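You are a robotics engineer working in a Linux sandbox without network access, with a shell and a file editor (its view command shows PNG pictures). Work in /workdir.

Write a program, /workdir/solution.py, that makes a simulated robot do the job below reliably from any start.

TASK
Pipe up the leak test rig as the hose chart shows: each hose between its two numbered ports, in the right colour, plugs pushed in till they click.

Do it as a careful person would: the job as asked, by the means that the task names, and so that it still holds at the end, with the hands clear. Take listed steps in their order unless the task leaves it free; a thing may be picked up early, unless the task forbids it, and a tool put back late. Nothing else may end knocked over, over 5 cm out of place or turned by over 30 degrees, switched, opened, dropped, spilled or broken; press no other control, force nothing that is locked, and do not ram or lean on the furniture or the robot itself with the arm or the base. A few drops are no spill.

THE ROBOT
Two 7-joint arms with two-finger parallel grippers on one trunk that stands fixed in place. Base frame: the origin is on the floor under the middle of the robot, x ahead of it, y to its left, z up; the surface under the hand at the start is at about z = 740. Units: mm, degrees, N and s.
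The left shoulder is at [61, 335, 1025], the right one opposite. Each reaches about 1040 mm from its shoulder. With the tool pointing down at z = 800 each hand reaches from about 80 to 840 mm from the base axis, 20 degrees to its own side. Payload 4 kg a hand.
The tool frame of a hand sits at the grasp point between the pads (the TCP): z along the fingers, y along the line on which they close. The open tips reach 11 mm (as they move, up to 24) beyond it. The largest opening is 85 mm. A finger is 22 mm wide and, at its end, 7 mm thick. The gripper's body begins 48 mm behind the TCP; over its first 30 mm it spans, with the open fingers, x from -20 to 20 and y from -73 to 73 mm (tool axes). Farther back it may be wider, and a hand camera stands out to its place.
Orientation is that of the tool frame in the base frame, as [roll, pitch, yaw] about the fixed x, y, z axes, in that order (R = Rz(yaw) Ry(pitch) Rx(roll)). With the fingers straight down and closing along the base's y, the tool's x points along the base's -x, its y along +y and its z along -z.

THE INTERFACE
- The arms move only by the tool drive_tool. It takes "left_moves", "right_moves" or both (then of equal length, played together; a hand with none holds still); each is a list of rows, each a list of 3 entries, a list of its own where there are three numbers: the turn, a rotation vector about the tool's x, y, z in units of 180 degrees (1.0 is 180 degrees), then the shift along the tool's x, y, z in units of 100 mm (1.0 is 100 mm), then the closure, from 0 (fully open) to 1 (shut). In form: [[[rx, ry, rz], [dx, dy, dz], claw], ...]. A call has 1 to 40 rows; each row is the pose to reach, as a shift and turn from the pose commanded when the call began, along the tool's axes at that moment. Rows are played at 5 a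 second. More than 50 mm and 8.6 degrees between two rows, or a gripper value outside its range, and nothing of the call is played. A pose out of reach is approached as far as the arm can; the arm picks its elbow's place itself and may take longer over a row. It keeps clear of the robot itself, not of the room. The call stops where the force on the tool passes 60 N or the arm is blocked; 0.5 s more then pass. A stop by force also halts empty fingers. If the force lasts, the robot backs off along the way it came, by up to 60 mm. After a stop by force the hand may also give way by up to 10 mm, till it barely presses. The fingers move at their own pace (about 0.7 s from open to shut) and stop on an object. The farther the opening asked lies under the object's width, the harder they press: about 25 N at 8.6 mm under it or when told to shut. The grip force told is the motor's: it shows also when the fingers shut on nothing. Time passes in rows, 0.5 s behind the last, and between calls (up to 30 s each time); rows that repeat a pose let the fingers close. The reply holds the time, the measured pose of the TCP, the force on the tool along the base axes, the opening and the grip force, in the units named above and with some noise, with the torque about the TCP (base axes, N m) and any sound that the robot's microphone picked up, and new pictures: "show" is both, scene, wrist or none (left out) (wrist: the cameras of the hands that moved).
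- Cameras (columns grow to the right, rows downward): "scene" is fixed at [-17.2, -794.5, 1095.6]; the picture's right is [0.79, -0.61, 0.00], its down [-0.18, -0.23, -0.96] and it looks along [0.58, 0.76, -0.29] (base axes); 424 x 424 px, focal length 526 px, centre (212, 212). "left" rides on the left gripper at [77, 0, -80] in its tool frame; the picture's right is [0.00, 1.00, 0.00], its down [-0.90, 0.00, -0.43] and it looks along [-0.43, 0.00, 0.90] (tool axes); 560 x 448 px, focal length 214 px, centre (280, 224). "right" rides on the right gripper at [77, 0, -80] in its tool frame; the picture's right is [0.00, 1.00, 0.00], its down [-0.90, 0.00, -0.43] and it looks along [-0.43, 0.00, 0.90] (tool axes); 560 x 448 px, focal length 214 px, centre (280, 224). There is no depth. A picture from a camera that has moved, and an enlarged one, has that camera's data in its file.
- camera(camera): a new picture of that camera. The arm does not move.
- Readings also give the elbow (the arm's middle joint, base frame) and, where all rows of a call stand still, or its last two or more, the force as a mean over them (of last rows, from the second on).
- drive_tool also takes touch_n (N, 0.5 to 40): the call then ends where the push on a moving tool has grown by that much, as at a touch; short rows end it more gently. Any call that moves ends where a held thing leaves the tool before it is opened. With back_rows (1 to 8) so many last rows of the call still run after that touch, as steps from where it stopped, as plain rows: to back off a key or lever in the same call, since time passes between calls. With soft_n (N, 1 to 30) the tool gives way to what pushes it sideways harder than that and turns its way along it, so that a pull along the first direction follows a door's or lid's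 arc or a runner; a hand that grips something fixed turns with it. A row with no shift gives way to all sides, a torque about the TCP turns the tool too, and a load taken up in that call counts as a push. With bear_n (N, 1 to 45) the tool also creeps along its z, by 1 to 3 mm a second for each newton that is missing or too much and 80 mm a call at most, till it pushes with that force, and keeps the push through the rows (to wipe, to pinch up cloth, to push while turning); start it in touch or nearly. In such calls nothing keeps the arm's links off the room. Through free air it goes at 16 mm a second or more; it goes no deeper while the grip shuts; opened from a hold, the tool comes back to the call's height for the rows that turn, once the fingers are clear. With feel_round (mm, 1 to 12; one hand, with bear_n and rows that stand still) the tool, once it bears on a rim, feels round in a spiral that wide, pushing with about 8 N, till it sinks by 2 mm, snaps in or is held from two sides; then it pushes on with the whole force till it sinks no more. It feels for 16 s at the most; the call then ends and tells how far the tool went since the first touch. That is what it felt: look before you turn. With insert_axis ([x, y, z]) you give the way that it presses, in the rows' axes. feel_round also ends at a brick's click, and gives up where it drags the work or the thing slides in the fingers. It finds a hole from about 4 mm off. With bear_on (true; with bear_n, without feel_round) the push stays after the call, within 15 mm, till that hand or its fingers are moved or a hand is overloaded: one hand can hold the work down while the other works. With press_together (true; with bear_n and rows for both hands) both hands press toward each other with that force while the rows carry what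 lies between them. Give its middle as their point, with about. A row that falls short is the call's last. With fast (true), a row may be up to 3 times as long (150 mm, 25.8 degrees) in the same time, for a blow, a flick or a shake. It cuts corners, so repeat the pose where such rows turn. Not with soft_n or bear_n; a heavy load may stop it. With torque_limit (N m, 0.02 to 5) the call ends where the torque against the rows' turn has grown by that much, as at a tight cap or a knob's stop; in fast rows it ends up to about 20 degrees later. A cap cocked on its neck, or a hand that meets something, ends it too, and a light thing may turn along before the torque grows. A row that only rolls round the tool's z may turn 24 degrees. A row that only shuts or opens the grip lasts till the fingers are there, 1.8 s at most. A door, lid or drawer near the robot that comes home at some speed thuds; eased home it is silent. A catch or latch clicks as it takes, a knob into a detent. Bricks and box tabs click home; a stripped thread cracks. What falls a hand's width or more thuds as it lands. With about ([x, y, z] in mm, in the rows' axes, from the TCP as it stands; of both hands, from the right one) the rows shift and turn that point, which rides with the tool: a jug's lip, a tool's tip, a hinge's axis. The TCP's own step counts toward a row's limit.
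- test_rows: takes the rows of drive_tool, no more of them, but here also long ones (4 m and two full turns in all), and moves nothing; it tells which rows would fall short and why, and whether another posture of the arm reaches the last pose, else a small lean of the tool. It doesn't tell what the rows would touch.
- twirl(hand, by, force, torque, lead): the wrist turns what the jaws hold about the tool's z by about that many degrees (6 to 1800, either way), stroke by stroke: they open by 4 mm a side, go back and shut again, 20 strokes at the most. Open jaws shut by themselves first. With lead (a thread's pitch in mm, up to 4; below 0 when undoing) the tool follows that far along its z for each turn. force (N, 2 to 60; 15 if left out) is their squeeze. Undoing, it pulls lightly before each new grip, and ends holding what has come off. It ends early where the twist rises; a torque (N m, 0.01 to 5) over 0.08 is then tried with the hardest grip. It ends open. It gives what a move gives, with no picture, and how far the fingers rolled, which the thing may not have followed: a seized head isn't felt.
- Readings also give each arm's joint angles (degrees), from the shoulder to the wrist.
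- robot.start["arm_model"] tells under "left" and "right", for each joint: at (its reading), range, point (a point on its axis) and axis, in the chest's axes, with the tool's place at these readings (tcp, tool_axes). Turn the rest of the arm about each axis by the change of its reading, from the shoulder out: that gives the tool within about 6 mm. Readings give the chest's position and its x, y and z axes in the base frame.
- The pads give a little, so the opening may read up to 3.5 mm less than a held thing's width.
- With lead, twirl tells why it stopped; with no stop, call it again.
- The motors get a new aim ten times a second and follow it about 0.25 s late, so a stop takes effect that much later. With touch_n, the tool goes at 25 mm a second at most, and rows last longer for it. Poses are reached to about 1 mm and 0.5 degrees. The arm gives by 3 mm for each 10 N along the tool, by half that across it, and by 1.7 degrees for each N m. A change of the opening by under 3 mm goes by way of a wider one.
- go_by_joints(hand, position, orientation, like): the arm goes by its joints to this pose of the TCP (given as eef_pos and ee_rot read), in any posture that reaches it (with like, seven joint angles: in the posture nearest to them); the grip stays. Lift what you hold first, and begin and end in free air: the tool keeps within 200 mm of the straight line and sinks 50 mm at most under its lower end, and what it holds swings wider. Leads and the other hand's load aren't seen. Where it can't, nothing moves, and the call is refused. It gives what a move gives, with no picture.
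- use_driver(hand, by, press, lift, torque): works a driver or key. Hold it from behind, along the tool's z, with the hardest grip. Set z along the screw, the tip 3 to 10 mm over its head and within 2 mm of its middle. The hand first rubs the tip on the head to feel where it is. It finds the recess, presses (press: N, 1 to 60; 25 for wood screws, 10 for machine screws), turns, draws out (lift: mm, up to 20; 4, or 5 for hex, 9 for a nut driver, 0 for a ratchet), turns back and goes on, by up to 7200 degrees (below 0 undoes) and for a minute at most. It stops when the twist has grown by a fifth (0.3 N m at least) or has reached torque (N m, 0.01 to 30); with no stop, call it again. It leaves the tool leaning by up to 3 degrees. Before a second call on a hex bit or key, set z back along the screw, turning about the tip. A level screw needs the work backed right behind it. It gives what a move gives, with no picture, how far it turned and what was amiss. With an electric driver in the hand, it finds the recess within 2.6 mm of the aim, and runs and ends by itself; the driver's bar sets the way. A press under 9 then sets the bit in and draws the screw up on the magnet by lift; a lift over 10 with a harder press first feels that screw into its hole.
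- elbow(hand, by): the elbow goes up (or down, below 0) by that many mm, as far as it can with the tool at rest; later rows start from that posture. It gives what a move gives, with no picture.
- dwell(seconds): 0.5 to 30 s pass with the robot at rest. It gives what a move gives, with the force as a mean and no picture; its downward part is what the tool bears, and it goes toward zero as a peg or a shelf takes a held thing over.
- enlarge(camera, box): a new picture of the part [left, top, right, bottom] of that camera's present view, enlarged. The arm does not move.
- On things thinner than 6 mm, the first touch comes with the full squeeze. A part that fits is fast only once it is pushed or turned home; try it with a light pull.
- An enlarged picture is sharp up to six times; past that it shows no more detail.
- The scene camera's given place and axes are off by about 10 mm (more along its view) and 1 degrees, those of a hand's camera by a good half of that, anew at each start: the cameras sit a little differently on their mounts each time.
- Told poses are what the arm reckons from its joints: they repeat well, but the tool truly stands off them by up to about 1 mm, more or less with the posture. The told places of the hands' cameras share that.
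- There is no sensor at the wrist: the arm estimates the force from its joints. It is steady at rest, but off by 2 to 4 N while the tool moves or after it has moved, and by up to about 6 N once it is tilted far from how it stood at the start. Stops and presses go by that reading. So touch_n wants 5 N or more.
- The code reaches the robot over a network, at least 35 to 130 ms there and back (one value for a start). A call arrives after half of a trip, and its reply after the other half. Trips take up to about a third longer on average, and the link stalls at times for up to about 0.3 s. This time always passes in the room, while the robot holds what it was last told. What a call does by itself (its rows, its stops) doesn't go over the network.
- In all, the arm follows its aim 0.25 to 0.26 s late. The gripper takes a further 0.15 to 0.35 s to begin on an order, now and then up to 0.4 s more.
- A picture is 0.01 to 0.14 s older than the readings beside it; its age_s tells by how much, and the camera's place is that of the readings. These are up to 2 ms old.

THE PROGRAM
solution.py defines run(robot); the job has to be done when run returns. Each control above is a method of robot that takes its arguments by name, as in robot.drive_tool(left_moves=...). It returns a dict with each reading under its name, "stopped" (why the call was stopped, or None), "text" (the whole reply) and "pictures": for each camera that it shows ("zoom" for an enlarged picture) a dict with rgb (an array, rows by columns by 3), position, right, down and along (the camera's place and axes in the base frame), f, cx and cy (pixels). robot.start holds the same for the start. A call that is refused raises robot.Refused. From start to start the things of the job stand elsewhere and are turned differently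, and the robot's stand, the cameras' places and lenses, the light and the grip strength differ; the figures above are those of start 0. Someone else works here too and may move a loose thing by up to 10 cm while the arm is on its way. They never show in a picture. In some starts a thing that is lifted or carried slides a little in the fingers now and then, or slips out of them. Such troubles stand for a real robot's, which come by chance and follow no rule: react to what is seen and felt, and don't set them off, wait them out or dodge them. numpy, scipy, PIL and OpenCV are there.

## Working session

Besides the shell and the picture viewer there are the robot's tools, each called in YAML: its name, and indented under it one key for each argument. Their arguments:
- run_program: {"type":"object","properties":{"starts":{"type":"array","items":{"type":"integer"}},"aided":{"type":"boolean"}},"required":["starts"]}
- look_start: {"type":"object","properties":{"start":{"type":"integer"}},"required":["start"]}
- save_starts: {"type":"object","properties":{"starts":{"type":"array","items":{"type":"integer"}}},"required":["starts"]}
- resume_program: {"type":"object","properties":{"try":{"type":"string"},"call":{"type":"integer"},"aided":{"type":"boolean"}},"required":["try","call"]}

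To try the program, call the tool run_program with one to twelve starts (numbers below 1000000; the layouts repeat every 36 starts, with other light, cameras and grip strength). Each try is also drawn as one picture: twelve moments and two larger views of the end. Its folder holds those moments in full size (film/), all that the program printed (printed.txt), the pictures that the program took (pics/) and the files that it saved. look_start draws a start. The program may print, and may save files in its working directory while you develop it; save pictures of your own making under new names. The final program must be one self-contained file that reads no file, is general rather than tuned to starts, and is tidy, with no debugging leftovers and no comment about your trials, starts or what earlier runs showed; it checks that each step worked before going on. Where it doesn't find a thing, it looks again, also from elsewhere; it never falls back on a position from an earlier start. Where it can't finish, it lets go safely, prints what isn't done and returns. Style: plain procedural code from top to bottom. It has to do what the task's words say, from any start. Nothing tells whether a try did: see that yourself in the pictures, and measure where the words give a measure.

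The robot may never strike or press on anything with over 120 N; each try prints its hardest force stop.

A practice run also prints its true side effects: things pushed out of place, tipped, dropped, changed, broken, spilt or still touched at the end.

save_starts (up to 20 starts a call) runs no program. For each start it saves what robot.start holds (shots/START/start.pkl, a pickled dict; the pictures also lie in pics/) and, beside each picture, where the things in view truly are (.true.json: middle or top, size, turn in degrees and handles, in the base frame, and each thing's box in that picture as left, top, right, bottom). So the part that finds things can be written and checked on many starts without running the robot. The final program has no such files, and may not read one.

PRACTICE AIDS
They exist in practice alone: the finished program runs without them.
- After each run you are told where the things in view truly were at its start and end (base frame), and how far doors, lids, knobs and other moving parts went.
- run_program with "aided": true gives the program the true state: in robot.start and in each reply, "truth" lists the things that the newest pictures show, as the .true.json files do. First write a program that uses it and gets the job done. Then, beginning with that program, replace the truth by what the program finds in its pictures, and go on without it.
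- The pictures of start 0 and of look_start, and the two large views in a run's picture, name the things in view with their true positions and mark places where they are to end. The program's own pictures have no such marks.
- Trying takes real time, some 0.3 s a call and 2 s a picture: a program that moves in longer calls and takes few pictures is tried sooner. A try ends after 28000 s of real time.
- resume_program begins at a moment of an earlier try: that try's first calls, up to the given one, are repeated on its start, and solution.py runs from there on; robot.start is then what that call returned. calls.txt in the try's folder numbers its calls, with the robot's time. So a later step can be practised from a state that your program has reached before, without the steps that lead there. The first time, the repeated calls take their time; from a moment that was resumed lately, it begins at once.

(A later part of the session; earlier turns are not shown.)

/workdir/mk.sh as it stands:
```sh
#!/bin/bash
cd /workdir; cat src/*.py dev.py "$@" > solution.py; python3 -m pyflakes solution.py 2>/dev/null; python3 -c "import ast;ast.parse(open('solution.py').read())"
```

```bash
cd /workdir && cat src/60_grasps.py src/70_handling.py
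```

```text
# ---------------------------------------------------------------- grasps

CAMERA_BOX = np.array([77.0, 0, -80]) + 18 * np.array(list(itertools.product((1, -1), repeat=3)))


def spare_reach(hand, place, axes):
    """How much farther the arm could stretch or fold with the tool at this pose."""
    wrist = np.linalg.norm(place - 310 * axes[:, 2] - SHOULDER[hand])
    return min(730 - wrist, wrist - 243)


def half_sizes(rise, opening):
    """Half the width and half the span of the hand, so far up from its finger tips."""
    return (np.interp(rise, [36, 38, 98, 102], [11, 20, 20, 45]),
            opening / 2 + np.interp(rise, [6, 9, 50], [8, 12, 31]))


def room_for(grasp, balls):
    """The least gap between the hand, with what is between its fingers, and the balls."""
    local = (balls[:, :3] - grasp["place"]) @ grasp["axes"]
    rise = TIPS - local[:, 2]
    width, span = half_sizes(rise + balls[:, 3], grasp["opening"])
    gaps = np.c_[np.abs(local[:, 0]) - width, np.abs(local[:, 1]) - span, -rise]
    gaps = np.linalg.norm(np.maximum(gaps, 0), axis=1) + np.minimum(gaps.max(1), 0)
    return np.min(gaps - balls[:, 3], initial=20)


def clear_of_fixtures(grasp):
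    """Whether the hand keeps off the bench, the rig and what stands beside the rig's stretch of bench."""
    rise = np.array([0.0, 9, 25, 38, 50, 75, 102, 150])
    width, span = half_sizes(rise, grasp["opening"])
    corners = [np.c_[a * width, b * span, TIPS - rise] for a in (1, -1) for b in (1, -1)]
    back, left, height = bench_place(grasp["place"] + np.concatenate(corners + [CAMERA_BOX]) @ grasp["axes"].T)
    beyond = np.abs(left) - bench_place(RIG["ports"][0])[1]
    at_rig = (back < np.where(height < 10, 9, 3)) & (height < 85) & (beyond < 60)
    at_bench = (height < 0.5) & (back < EDGE + 8)
    return not np.any(at_rig | at_bench | ((beyond > 185) & (height < 80)))


def priced(grasp, balls, price):
    """The grasp with its room, and its price raised where it is tight or like one that came to nothing."""
    room = room_for(grasp, balls)
    misses = sum(np.linalg.norm(grasp["point"] - point) < 12 for point in MISSED)
    return dict(grasp, room=room, price=price + 1.5 * max(3.5 - room, 0) + 5 * misses)


def plug_grasps(scene, plug):
    """Ways to grip a plug, the best first. Fingers that come down twisted turn the plug as they shut."""
    frame = plug_axes(plug["nose"])
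    local = (scene["balls"][:, :3] - plug["middle"]) @ frame
    own = (np.abs(local[:, 0] - 3) < 27.5) & (np.abs(local[:, 1:]).max(1) < 7.1) & (scene["balls"][:, 3] < 3)
    own |= np.linalg.norm(local - [-BODY - CONE - 5, 0, 0], axis=1) < 7
    balls = scene["balls"][~own & (np.linalg.norm(local, axis=1) < 130)]
    pitch = np.degrees(np.arcsin(plug["nose"][2]))
    marks = plug["middle"] + np.mgrid[-12:13:4, -5:6:10, 0:1].reshape(3, -1).T @ frame.T
    grasps = []
    for along, depth, (opening, twist), lean, roll in itertools.product(
            (-3, 1, -7, -11), (4, 1.5, -1), ((26, 0), (20, 0), (30, 20), (30, -20)), (LEAN, 25, 35), (0, -12, 12)):
        axes, point = frame @ attitude(twist, lean, roll), plug_points(plug, along)
        grasp = {"axes": axes, "opening": opening, "place": point - (TIPS - depth) * axes[:, 2],
                 "point": point, "marks": marks, "colour": plug["colour"], "widths": (12, 18.5)}
        if -30 < lean + pitch < 40 and clear_of_fixtures(grasp):
            grasps.append(priced(grasp, balls, abs(along + 3) / 6 + (4 - depth) / 3 + abs(26 - opening) / 5
                                 + (lean - LEAN) / 10 + abs(roll) / 8 + abs(twist) / 20))
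    return sorted((grasp for grasp in grasps if grasp["room"] > 0 and grasp["price"] < 10),
                  key=lambda grasp: grasp["price"])


def hose_grasps(scene, hose, wanted, spread, leans):
    """Ways to grip a hose within spread of its point number wanted: the two best for each way of
    holding the hand. One that leans grips with the corners of its fingers and leaves a bend as it is."""
    points = hose["points"]
    grasps = {kind: [] for kind in itertools.product((0, 180), leans)}
    for index in range(max(wanted - spread, 3), min(wanted + spread + 1, len(points) - 3)):
        point, tangent = points[index], unit(points[index + 2] - points[index - 2])
        back, _, height = bench_place(point)
        depth = min(7.0, height - 0.8) if back < EDGE + 35 else 7.0
        near = scene["balls"][np.linalg.norm(scene["balls"][:, :3] - point, axis=1) < 110]
        balls = near[cKDTree(points[max(index - 5, 0):index + 6]).query(near[:, :3])[0] > 2.9]
        for opening, (flip, lean) in itertools.product((20, 14), grasps):
            axes = attitude(heading(tangent) + flip, lean)
            grasp = {"axes": axes, "opening": opening, "point": point, "index": index, "tangent": tangent,
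                     "place": point - depth * UP - axes @ [11 * np.sign(lean), 0, TIPS],
                     "marks": points[index - 2:index + 3], "colour": hose["colour"], "widths": (2.5, 8.5)}
            if abs(tangent[2]) < 0.8 and (back < EDGE or depth > 0) and clear_of_fixtures(grasp):
                grasp = priced(grasp, balls, abs(index - wanted) / 4 + (20 - opening) / 4
                               + abs(abs(lean) - leans[0]) / 15)
                grasps[flip, lean] += [grasp] * bool(grasp["room"] > -1)
    return [grasp for kind in grasps.values() for grasp in sorted(kind, key=lambda grasp: grasp["price"])[:2]]


def over(grasp, gap):
    """The pose from which the hand goes straight down its fingers to a grasp."""
    return grasp["place"] - gap * grasp["axes"][:, 2], grasp["axes"]


def lifted_off(pose):
    """Where the hand goes, above all hoses, when it has let go at a pose."""
    place, axes = pose
    return at_height(place - 60 * axes[:, 2], max(175, place[2] - TABLE + 45)), axes


def is_like(pose, other):
    return np.linalg.norm(pose[0] - other[0]) < 20 and angle_between(pose[1], other[1]) < 9


def in_reach(robot, hand, poses):
    """Whether the arm can go from where it is through these poses."""
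    counts = [int(angle_between(a[1], b[1]) / 45) + 1 + int(np.linalg.norm(a[0] - b[0]) / 120)
              for a, b in zip([tool_pose(hand)] + poses, poses)]
    try:
        return "short" not in robot.test_rows(**{hand + "_moves": rows_through(hand, poses, counts)})["text"]
    except robot.Refused:
        return False


def make_room(robot, hand, places):
    """Put the other hand aside, so that this one can work at these places."""
    other = OTHER[hand]
    aside = max(330, max(SIDE[other] * bench_place(np.array(places))[1]) + 380)
    if SIDE[other] * bench_place(tool_pose(other)[0])[1] < aside - 30:
        hover(robot, [on_bench(260, SIDE[each] * (170 if each == hand else aside), 240) for each in HANDS])


def best_plan(robot, plans):
    """Of plans (grasp, poses that follow it), the cheapest that an arm can carry out, with its hand."""
    options = []
    for grasp, poses in plans:
        path = [over(grasp, 135), over(grasp, 0)] + poses + [lifted_off(poses[-1])]
        wound = max(abs(heading(np.cross(axes[:, 1], UP))) for _, axes in path)
        for hand in HANDS:
            spare = min(spare_reach(hand, *pose) for pose in path)
            across = max(-SIDE[hand] * place[1] for place, _ in path)
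            if spare > 0:
                price = grasp["price"] + max(25 - spare, 0) / 25 + across / 300 + max(wound - 100, 0) / 40
                options.append((price, hand, grasp, path))
    refused = []
    for _, hand, grasp, path in sorted(options, key=lambda option: option[0]):
        if len(refused) < 30 and not any(hand == arm and is_like(path[1], old[1]) and is_like(path[-2], old[-2])
                                         for arm, old in refused):
            make_room(robot, hand, [place for place, _ in path])
            if in_reach(robot, hand, path):
                return hand, grasp, path[2:-1]
            refused.append((hand, path))
    return None


# ---------------------------------------------------------------- handling

def is_still_there(robot, hand, grasp):
    """Whether the hand, hovering over a grasp, sees what it is to grip."""
    view = look(robot, hand)
    shown = cv2.dilate(purity(view["rgb"], grasp["colour"]), np.ones((3, 3)))
    return np.mean(sample(shown, project(view, grasp["marks"])) > 0.2) > 0.55


def holds(hand, grasp):
    return grasp["widths"][0] < READINGS[hand + "_grip_width"] < grasp["widths"][1]


def grip(robot, hand, grasp):
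    """Go down to a grasp and shut the fingers. True if they hold what they should."""
    OPENING[hand] = grasp["opening"]
    if not move(robot, hand, over(grasp, 135)) or not move(robot, hand, over(grasp, 45), step=32, rest=1):
        return False
    if not is_still_there(robot, hand, grasp):
        return False
    move(robot, hand, over(grasp, 20), over(grasp, 0), step=5, touch_n=9)
    short = (grasp["place"] - tool_pose(hand)[0]) @ grasp["axes"][:, 2]
    if short > 5:
        return False
    if READINGS["stopped"]:
        move(robot, hand, over(grasp, max(short, 0) + 1.5))
    set_opening(robot, hand, 0)
    return holds(hand, grasp)


def let_go(robot, hand, opening=24):
    """Open the fingers and lift the hand clear. What is still held high up is first brought down."""
    if OPENING[hand] < 10:
        back, left, height = bench_place(tool_pose(hand)[0])
        if height > 110 and READINGS[hand + "_grip_width"] > 2:
            move(robot, hand, (on_bench(np.clip(back, 80, 230), left, 60), tool_pose(hand)[1]), touch_n=12)
        set_opening(robot, hand, opening)
    place, axes = tool_pose(hand)
    above, _ = lifted_off((place, axes))
    if not move(robot, hand, (place - 15 * axes[:, 2], axes), (place - 40 * axes[:, 2], axes), (above, axes)):
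        back, left, height = bench_place(above)
        move(robot, hand, (on_bench(np.clip(back, 100, 300), left, height), axes))
    OPENING[hand] = 85


def carry(robot, plan):
    """Grip as planned and go through the plan's poses, letting a hose that hangs free come to rest
    before it is lowered. True if the hand arrives with its load."""
    hand, grasp, poses = plan
    heights = np.array([place[2] - TABLE for place, _ in poses])
    top = np.flatnonzero(heights > heights.max() - 1)[-1]
    arrived = grip(robot, hand, grasp)
    if arrived and heights[top] > 200:
        arrived = move(robot, hand, *poses[:top + 1], step=36, ease=True)
        READINGS.update(robot.dwell(seconds=2.5))
        poses = poses[top + 1:]
    if arrived and move(robot, hand, *poses, step=24, rest=1, ease=True) and holds(hand, grasp):
        return True
    MISSED.append(grasp["point"])
    return False


def seen_from(pose, plug):
    """A plug in the axes of a tool at this pose."""
    return dict(plug, middle=(plug["middle"] - pose[0]) @ pose[1], nose=plug["nose"] @ pose[1])


def centred(held):
    """A held plug as it lies when the fingers have shut on it."""
    return dict(held, middle=held["middle"] * [1, 0, 1], nose=unit(held["nose"] * [1, 0, 1]))


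def placed_plug(hand, held):
    place, axes = tool_pose(hand)
    return dict(held, middle=place + axes @ held["middle"], nose=axes @ held["nose"])


def tool_for(held, middle, pitch=0.0):
    """The tool's pose that has the held plug at middle, pointing at the rig with its nose up by pitch."""
    nose = turn(-pitch * RIG["left"]) @ RIG["ahead"]
    axes = plug_axes(nose) @ plug_axes(held["nose"], np.cross(held["nose"], [0, 1, 0])).T
    return middle - axes @ held["middle"], axes


def before_port(port, gap):
    """Where a plug's middle is when its nose is gap short of the port."""
    return port - (BODY + NOSE + gap) * RIG["ahead"]


def inspect_held(robot, hand, held, grey):
    """Measure how a plug sits in the fingers, where it may have slid; gives it and the picture.
    The picture tells little of its distance, so a plug that shows where it should is taken to be as far."""
    plug = placed_plug(hand, centred(held))
    plug["roll"] = 30 * (READINGS[hand + "_grip_width"] > 15.3)
    view = look_closely(robot, hand, np.array([280, 280]), 3.5, grey)
    side = tool_pose(hand)[1][:, 1]
    fits = []
    for along, rise, pitch in itertools.product((0, -8, 8), (0, -6, 6), (0, -18, 18)):
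        nose = turn(pitch * side) @ plug["nose"]
        guess = dict(plug, middle=plug_points(plug, along) + rise * UP, nose=nose)
        fits.append(fit_plug([view], guess, (6, 3, 1.5, 0.8), np.cross(nose, side), (3, 1, 3, 10, 8, 0.2)))
        if fits[-1]["support"] > 0.7:
            break
    best = max(fits, key=lambda fit: fit["support"] + 0.1 * (fit is fits[0]))
    ray, slide = unit(plug["middle"] - camera_pose(view)[0]), best["middle"] - plug["middle"]
    if abs(slide @ np.cross(ray, side)) < 2.5:
        best["middle"] = best["middle"] - (slide @ ray) * unit(best["middle"] - camera_pose(view)[0])
    return seen_from(tool_pose(hand), best), view


def push(robot, hand, pose):
    """Push towards a pose till the force stops the hand. True if a click was heard.
    Where nothing stops it, the aim is taken back by what the hand lags, so that it presses no more."""
    move(robot, hand, pose, step=3, touch_n=24)
    clicked = "snap" in READINGS["text"]
    if not READINGS["stopped"]:
        place, axes = tool_pose(hand)
        move(robot, hand, (2 * place - pose[0], axes))
    return clicked or "snap" in READINGS["text"]


def insert(robot, hand, grasp, held, number, grey):
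    """Push the held plug into a port till it clicks; where it meets the rim, try a little off."""
    port = RIG["ports"][number]
    for lift, aside in ((1.5, 0), (3, 0), (4.5, 0), (0, 0), (2.5, 2), (2.5, -2), (6, 0), (-2, 0)):
        for _ in range(3):
            held, view = inspect_held(robot, hand, held, grey)
            ready = tool_for(held, before_port(port, 14))
            if angle_between(ready[1], tool_pose(hand)[1]) < 6:
                break
            move(robot, hand, ready, step=8, rest=1)
        pixel = ring_pixel(view, port, RIG["left"], 4)
        if pixel is not None:
            port = meet_plane(view, pixel, port, RIG["ahead"])
        aim = port + lift * UP + aside * RIG["left"]
        if not move(robot, hand, tool_for(held, before_port(aim, 5)), step=6, rest=1) or not holds(hand, grasp):
            return False
        if push(robot, hand, tool_for(held, before_port(aim, -NOSE - 16))):
            CLICKED.add(number)
            return True
        move(robot, hand, tool_for(held, before_port(port, 14)), step=8, rest=1)
        if not holds(hand, grasp):
            return False
    return False
```

```bash
cd /workdir && cat src/80_steps.py src/90_job.py
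```

```text
# ---------------------------------------------------------------- steps of the job

def lane_of(port):
    return bench_place(RIG["ports"][port])[1]


def course_of(hose):
    """Points along a hose and its plugs."""
    return np.concatenate([hose["points"]] + [plug_points(plug, np.arange(-20, 31, 5.0)) for plug in hose["plugs"]])


def clearance(points, hoses):
    """How far each of the points is from the nearest of the hoses, seen from above."""
    taken = np.concatenate([course_of(hose) for hose in hoses] + [UP[None]])
    return cKDTree(taken[:, :2]).query(points[..., :2])[0]


def other_hoses(scene, hose):
    return [other for other in scene["hoses"] if other is not hose]


def seen_from_plug(hose, plug):
    """The hose with its points counted from this plug."""
    return hose if plug is hose["plugs"][0] else dict(hose, points=hose["points"][::-1], plugs=hose["plugs"][::-1])


def hose_pose(grasp, point, swing):
    """The tool's pose that has the gripped spot of a hose at point, turned by the rotation swing."""
    return point + swing @ (grasp["place"] - grasp["point"]), swing @ grasp["axes"]


def turn_onto(direction, wanted, most=180):
    """The turn about the upright, by most degrees at most, that gives a direction the wanted heading."""
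    return turn(UP * np.clip((heading(wanted) - heading(direction) + 180) % 360 - 180, -most, most))


def hanging_route(plug, lane):
    """A plug's route, as (middle, pitch), on which its hose hangs free and then sets down in a lane."""
    back, left, _ = bench_place(plug["middle"])
    return [(on_bench(np.clip(back, 90, 130), left, 200), 5), (on_bench(100, left, 335), 15),
            (on_bench(70, lane, 335), 15), (on_bench(70, lane, 305), 15), (on_bench(100, lane, 190), 5)]


def plug_plans(scene, plug, route):
    """Plans to grip a plug, take it clear of the rig and then along a route."""
    plans = []
    for grasp in plug_grasps(scene, plug):
        held = centred(seen_from(over(grasp, 0), plug))
        back, _, height = bench_place(plug["middle"])
        clear = grasp["place"] - max(55 - back, 0) * RIG["ahead"] + (0 if "port" in plug else 5) * UP
        poses = [(clear, grasp["axes"]), (clear + max(60 - height, 0) * UP, grasp["axes"])]
        plans.append((grasp, poses + [tool_for(held, middle, pitch) for middle, pitch in route]))
    return plans


def leg_plans(scene, hose, plug, routes):
    """Plans to grip the hose behind a plug, turn the plug towards the rig and take it along one of the
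    routes, each given with its price. High up the plug hangs under the hand; low down it trails in front."""
    plans = []
    for grasp, most, (route, price) in itertools.product(
            hose_grasps(scene, seen_from_plug(hose, plug), 4, 20, (0, 20, -20)), (100, 45), routes):
        behind = BODY + CONE + STRIDE * grasp["index"]
        swing = turn_onto(-grasp["tangent"], RIG["ahead"], most)
        lifted = at_height(grasp["point"], max(grasp["point"][2] - TABLE + 15, 45))
        poses = [hose_pose(grasp, lifted - max(50 - bench_place(plug["middle"])[0], 0) * RIG["ahead"], np.eye(3))]
        for middle, _ in route:
            share = np.interp(middle[2] - TABLE, (45, 300), (1, 0.25))
            poses.append(hose_pose(grasp, middle - behind * (share * RIG["ahead"] + 0.7 * (1 - share) * UP), swing))
        plans.append((dict(grasp, price=grasp["price"] + price + (100 - most) / 50), poses))
    return plans


def plug_in(robot, scene, plug, port, landing=None):
    """Take a plug to a port and push it home. With a landing, the whole hose is lifted clear of the others
    and its far end is laid down in front of that port. False if the plug cannot be got at."""
    back, left, _ = bench_place(plug["middle"])
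    lane = lane_of(port)
    if landing is None:
        route = [(on_bench(max(back, 60), left, 70), 0)]
    else:
        drop = lane_of(landing) + 50
        route = hanging_route(plug, drop) + [(on_bench(100, (drop + lane) / 2, 110), 0)]
    route += [(on_bench(55, lane, 70), 0), (before_port(RIG["ports"][port], 14), 0)]
    plan = best_plan(robot, plug_plans(scene, plug, route))
    if plan is None:
        return False
    hand, grasp, _ = plan
    CLICKED.discard(port)
    held = seen_from(over(grasp, 0), plug)
    grey = scene["views"][HANDS.index(hand)]["grey"]
    if carry(robot, plan) and not insert(robot, hand, grasp, held, port, grey):
        held = centred(held)
        move(robot, hand, tool_for(held, on_bench(70, lane, 45)), tool_for(held, on_bench(90, lane, 28)), step=20)
    let_go(robot, hand)
    return True


def shift(robot, plans):
    """Carry out the best of the plans and let go. False if none of them is possible."""
    plan = best_plan(robot, plans)
    if plan is not None:
        carry(robot, plan)
        let_go(robot, plan[0], plan[1]["widths"][0] + 14)
    return plan is not None


def unplug(robot, scene, plug):
    """Pull a plug out of its port and lay it down."""
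    return shift(robot, plug_plans(scene, plug, [(on_bench(100, lane_of(plug["port"]), 28), 0)]))


def cheapest_lanes(lanes, prices, count):
    """Up to count lanes that lie well apart, each with its price."""
    best = []
    for price, lane in sorted(zip(prices, lanes)):
        if len(best) < count and all(abs(lane - other) > 45 for other, _ in best):
            best.append((lane, price))
    return best


def parking_lanes(scene, hose, busy):
    """The best lanes along the bench's front edge in which to park a hose.
    Lanes to the right of busy have work going on in front of them."""
    lanes = np.arange(lane_of(-1) - 55, lane_of(0) + 105, 10)
    strips = on_bench(np.arange(205, 421, 15)[:, None], lanes[:, None, None], 0)
    prices = (np.maximum(58 - clearance(strips, other_hoses(scene, hose)), 0).mean(1) / 3 + 0.7 * (lanes < busy)
              + np.abs(lanes - bench_place(hose["points"])[1].mean()) / 250)
    return cheapest_lanes(lanes, prices, 3)


def left_plug(hose):
    """The plug from which a hose that lies flat bends to the right.
    None if its bend stands on edge, or if its trace is not to be trusted for a kink or for want of a plug."""
    bend = hose["points"][len(hose["points"]) // 2 - 12:][:25]
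    normal = unit(np.cross(bend[:-1] - bend.mean(0), bend[1:] - bend.mean(0)).sum(0))
    ways = unit(np.diff(hose["points"], axis=0))
    trusted = len(hose["plugs"]) == 2 and np.sum(ways[2:] * ways[:-2], axis=1).min() > 0.3
    return hose["plugs"][int(normal[2] < 0)] if trusted and abs(normal[2]) > 0.6 else None


def plugs_are_inboard(robot, hand, scene, hose):
    """Whether the other hand sees both plugs of the hose that this one holds lie well inside the bench's edge."""
    other, lane = OTHER[hand], bench_place(tool_pose(hand)[0])[1]
    move(robot, other, (on_bench(170, lane + SIDE[other] * 380, 235), attitude(0, 0, -SIDE[other] * 25)), rest=1)
    view = look(robot, other)
    back, left, _ = np.mgrid[120:296:2, -130:130:2, 0:1]
    spots = on_bench(back, lane + left, 8)
    alike = [dict(each, points=UP[None]) for each in other_hoses(scene, hose) if each["colour"] == hose["colour"]]
    shown = purity(sample(view["rgb"], project(view, spots)), hose["colour"]) > 0.3
    bodies = ndimage.binary_opening(shown & (clearance(spots, alike) > 14), np.ones((7, 7)))
    areas = 4 * np.bincount(ndimage.label(bodies)[0].ravel())[1:]
    return np.sum(areas > 250) + np.sum(areas > 1000) >= 2


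def park(robot, scene, hose, busy):
    """Lift a flat hose by its bend till it hangs free, and lay it down at the bench's front edge, out of the
    way of the fitted hoses. Its plugs set down early and trail; where they do not, it is left short of the edge."""
    if left_plug(hose) is None:
        return False
    points, middle = hose["points"], len(hose["points"]) // 2
    legs = sum(points[middle + 18 * way] - points[middle + 8 * way] for way in (1, -1))
    swing = turn_onto(legs, RIG["ahead"])
    ends = np.mean([plug["middle"] for plug in hose["plugs"]], axis=0)
    back, left, _ = bench_place(0.8 * ends + 0.2 * points[middle])
    plans = []
    for grasp, (lane, price), (depth, tilt) in itertools.product(
            hose_grasps(scene, hose, middle, 4, (30, -30, 15, -15, 0)), parking_lanes(scene, hose, busy),
            ((415, 0), (415, 18), (395, 30))):
        way = [(0.7 * grasp["point"] + 0.3 * ends + 130 * UP, np.eye(3)),
               (on_bench(np.clip(back, 90, 190), left, 280), np.eye(3))]
        way += [(on_bench(depth - short, lane, height), turn(tilt * part * RIG["left"]) @ swing)
                for short, height, part in ((305, 280, 0), (295, 225, 0), (205, 160, 0),
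                                            (115, 115, 0.5), (45, 62, 1), (0, 14, 1))]
        plans.append((dict(grasp, price=grasp["price"] + price + tilt / 20), [hose_pose(grasp, *pose) for pose in way]))
    plan = best_plan(robot, plans)
    if plan is None:
        return False
    hand, grasp, poses = plan
    carry(robot, plan)
    at_edge = holds(hand, grasp) and bench_place(tool_pose(hand)[0])[0] > EDGE - 60
    if at_edge and not plugs_are_inboard(robot, hand, scene, hose):
        hanging, landing, trailing, (place, axes) = poses[2:6]
        move(robot, hand, trailing, hanging, landing, trailing, (place - 100 * UP, axes), step=20, rest=1, ease=True)
    let_go(robot, hand, 17)
    return True


def lay_out(robot, scene, hose, towards=None, urge=1):
    """Lift a loose hose by one end till it hangs free, and lay it down again, wide open, where there is room:
    near where it lay or else towards a given lane, the more so the greater the urge."""
    lanes = np.arange(lane_of(-1) + 40, lane_of(0) + 45, 10)
    patch = on_bench(*np.mgrid[70:221:15, -90:1:15, 0:1].reshape(3, -1, 1)).reshape(11, 7, 3)
    crowding = np.maximum(30 - clearance(patch + lanes[:, None, None, None] * RIG["left"], other_hoses(scene, hose)), 0)
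    now = max(bench_place(plug["middle"])[1] for plug in hose["plugs"])
    prices = (crowding.mean((1, 2)) + crowding[:, 1:6, -1].mean(1) + 2 * (np.abs(lanes - now) < 15)
              + urge * np.abs(lanes - (now if towards is None else towards)) / 200)
    by_hose, by_plug = [], []
    for plug in hose["plugs"]:
        routes = [(hanging_route(plug, lane - 110) + [(on_bench(105, lane - 10, 90), 0), (on_bench(115, lane, 15), 0)],
                   price) for lane, price in cheapest_lanes(lanes, prices, 8)]
        by_hose += leg_plans(scene, hose, plug, routes)
        by_plug += plug_plans(scene, plug, routes[0][0])
    return shift(robot, by_hose) or shift(robot, by_plug)


def lay_open(robot, scene, hose, plug):
    """Grip a half fitted hose behind its free plug, and lay that plug in the open, facing the rig: so far
    from the fitted plug that the hose does not spring open, and not so far that it pulls that plug out."""
    ends = seen_from_plug(hose, plug)
    fitted = plug_points(ends["plugs"][1], -BODY - CONE)
    others = other_hoses(scene, hose) + [{"points": ends["points"][45:], "plugs": ends["plugs"][1:]}]
    spots = on_bench(*np.mgrid[70:151:10, -400:441:10, 8:9].reshape(3, -1, 1))
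    gaps = clearance(spots[:, None] + np.arange(-40, 31, 10)[:, None] * RIG["ahead"], others).min(1)
    spot = spots[np.argmin(np.linalg.norm(spots - plug["middle"], axis=1) / 50 + np.maximum(38 - gaps, 0) / 4
                           + np.abs(np.abs((spots - fitted) @ RIG["left"]) - 135) / 20)]
    plans = leg_plans(scene, hose, plug, [([(at_height(spot, 45), 0), (at_height(spot, 15), 0)], 0)])
    return shift(robot, [(grasp, poses) for grasp, poses in plans
                         if np.linalg.norm(poses[-1][0] - fitted) < HOSE_LENGTH - STRIDE * grasp["index"] - 60])


# ---------------------------------------------------------------- what to do next

def lies_on(upper, lower):
    """Whether one hose crosses over another."""
    first, second = course_of(upper), course_of(lower)
    distances, nearest = cKDTree(second[:, :2]).query(first[:, :2])
    rises = (first[:, 2] - second[nearest, 2])[distances < 4]
    return upper is not lower and np.sum(np.clip(rises, -6, 6)) > 3


def topmost(hose, loose):
    """The loose hose that is on top of the heap in which this one lies."""
    for _ in loose:
        hose = next((other for other in loose if lies_on(other, hose)), hose)
    return hose


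def is_in_front(hose, first, last):
    """Whether a hose lies where one that is fitted between these ports is going to lie, half fitted or whole."""
    back, left, _ = bench_place(course_of(hose))
    right_end = min(lane_of(last) - 35, lane_of(first) - 180)
    return np.any((back < LOOP_DEPTH) & (left < lane_of(first) + 15) & (left > right_end))


def misplaced(scene, links):
    """The plugs that stick in ports where they must not stay."""
    wrong = []
    for (colour, a, b), hose in itertools.product(links, scene["hoses"]):
        ports = [plug.get("port") for plug in hose["plugs"]] + [None]
        for own, mate in ((a, b), (b, a)):
            if own in ports:
                other_end = ports[1 - ports.index(own)]
                crossed = other_end != mate and (other_end is not None or mate in scene["seated"])
                if hose["colour"] != colour or (crossed and hose["margin"] > 8):
                    wrong.append(scene["seated"][own])
    return sorted(wrong, key=lambda plug: -plug["port"])


def clear_away(robot, scene, hose, busy):
    """Park a hose, or lay it flat so that it can be parked."""
    return park(robot, scene, hose, busy) or lay_out(robot, scene, hose)


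def finish_link(robot, scene, loose, fitted, port):
    """Take the other end of the hose whose plug is fitted to its port; failing that, take the hose off again."""
    hose = next(hose for hose in scene["hoses"] if any(plug is fitted for plug in hose["plugs"]))
    upper = topmost(hose, loose)
    return any(plug_in(robot, scene, plug, port)
               or (upper is not hose and clear_away(robot, scene, upper, lane_of(port)))
               or lay_open(robot, scene, hose, plug)
               for plug in hose["plugs"] if "port" not in plug) or unplug(robot, scene, fitted)


def begin_link(robot, scene, loose, link, idle):
    """Plug the first end of a hose in. Unless that has come to nothing for long, first clear away
    what lies on the hose or in front of its ports."""
    colour, a, b = link
    landing = min(b + 2, PORTS - 1) if b + 1 in scene["seated"] else b
    busy = lane_of(a) + 40
    own = sorted((hose for hose in loose if hose["colour"] == colour), key=lambda hose: (
        not is_in_front(hose, a, landing), topmost(hose, loose) is not hose, -bench_place(hose["points"])[1].mean()))
    for hose in own:
        in_the_way = [other for other in loose if idle < 7 and other is not hose
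                      and (lies_on(other, hose) or is_in_front(other, a, landing))]
        if any(clear_away(robot, scene, each, busy) for other in in_the_way for each in (topmost(other, loose), other)):
            return True
        first = left_plug(hose)
        if ((first and plug_in(robot, scene, first, a, landing))
                or lay_out(robot, scene, hose, lane_of(a), 1 + idle) or park(robot, scene, hose, busy)):
            return True
    return False


def is_home(plug):
    return plug["port"] in CLICKED and plug["out"] < 4.5


def open_links(scene, links):
    """The links that are not yet made as the chart shows them."""
    wrong = [plug["port"] for plug in misplaced(scene, links)]
    home = [port for port, plug in scene["seated"].items() if is_home(plug) and port not in wrong]
    return [link for link in links if link[1] not in home or link[2] not in home]


def take_step(robot, scene, links, idle):
    """Do the next thing that brings the job on. False if nothing could be done."""
    seated = scene["seated"]
    loose = [hose for hose in scene["hoses"] if not any("port" in plug for plug in hose["plugs"])]
    if len(scene["plugs"]) == PORTS and any(unplug(robot, scene, plug) for plug in misplaced(scene, links)):
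        return True
    if any(plug_in(robot, scene, plug, port) for port, plug in seated.items() if not is_home(plug)):
        return True
    for _, a, b in links:
        if (a in seated) != (b in seated):
            return finish_link(robot, scene, loose, *((seated[a], b) if a in seated else (seated[b], a)))
    untouched = [link for link in links if link[1] not in seated]
    return bool(untouched) and begin_link(robot, scene, loose, untouched[0], idle)


def look_over(robot, links, before, idle):
    """Survey the bench; where a plug is missing or a hose is hard to follow, again from other places."""
    scenes = []
    for shift in np.roll([0, 40, -40], -idle):
        scenes.append(survey(robot, links, before, shift))
        if len(scenes[-1]["plugs"]) == PORTS and all(hose["margin"] > 8 for hose in scenes[-1]["hoses"]):
            break
    return max(reversed(scenes), key=lambda scene: len(scene["plugs"]))


def pipe_up(robot, links):
    """Look and act in turns till all links are made, or till nothing has come of many turns."""
    scene, most, idle = None, 0, 0
    while idle < 16:
        scene = look_over(robot, links, scene, idle)
        if not open_links(scene, links):
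            return
        idle += 1
        if len(scene["seated"]) > most:
            most, idle = len(scene["seated"]), 0
            MISSED.clear()
        if len(scene["plugs"]) < PORTS - 4 or not take_step(robot, scene, links, idle):
            idle += 1
    raise Unfinished("no hose is made between ports " + ", ".join(
        "%d and %d (%s)" % (a + 1, b + 1, colour) for colour, a, b in open_links(scene, links)))


def run(robot):
    READINGS.update(robot.start)
    try:
        for hand in filter(is_wound, HANDS):
            unwind(robot, hand, tool_pose(hand))
        measure_rig(robot)
        pipe_up(robot, sorted(read_chart(robot), key=lambda link: link[1]))
        print("All hoses are plugged in as the chart shows.")
    except (Unfinished, robot.Refused) as reason:
        for hand in HANDS:
            if OPENING[hand] < 85:
                let_go(robot, hand)
        print("Not done:", reason)
```

```bash
cd /workdir && ./mk.sh && df -h . | tail -1
```

```text
/dev/vda        252G   20G   62G  25% /
```

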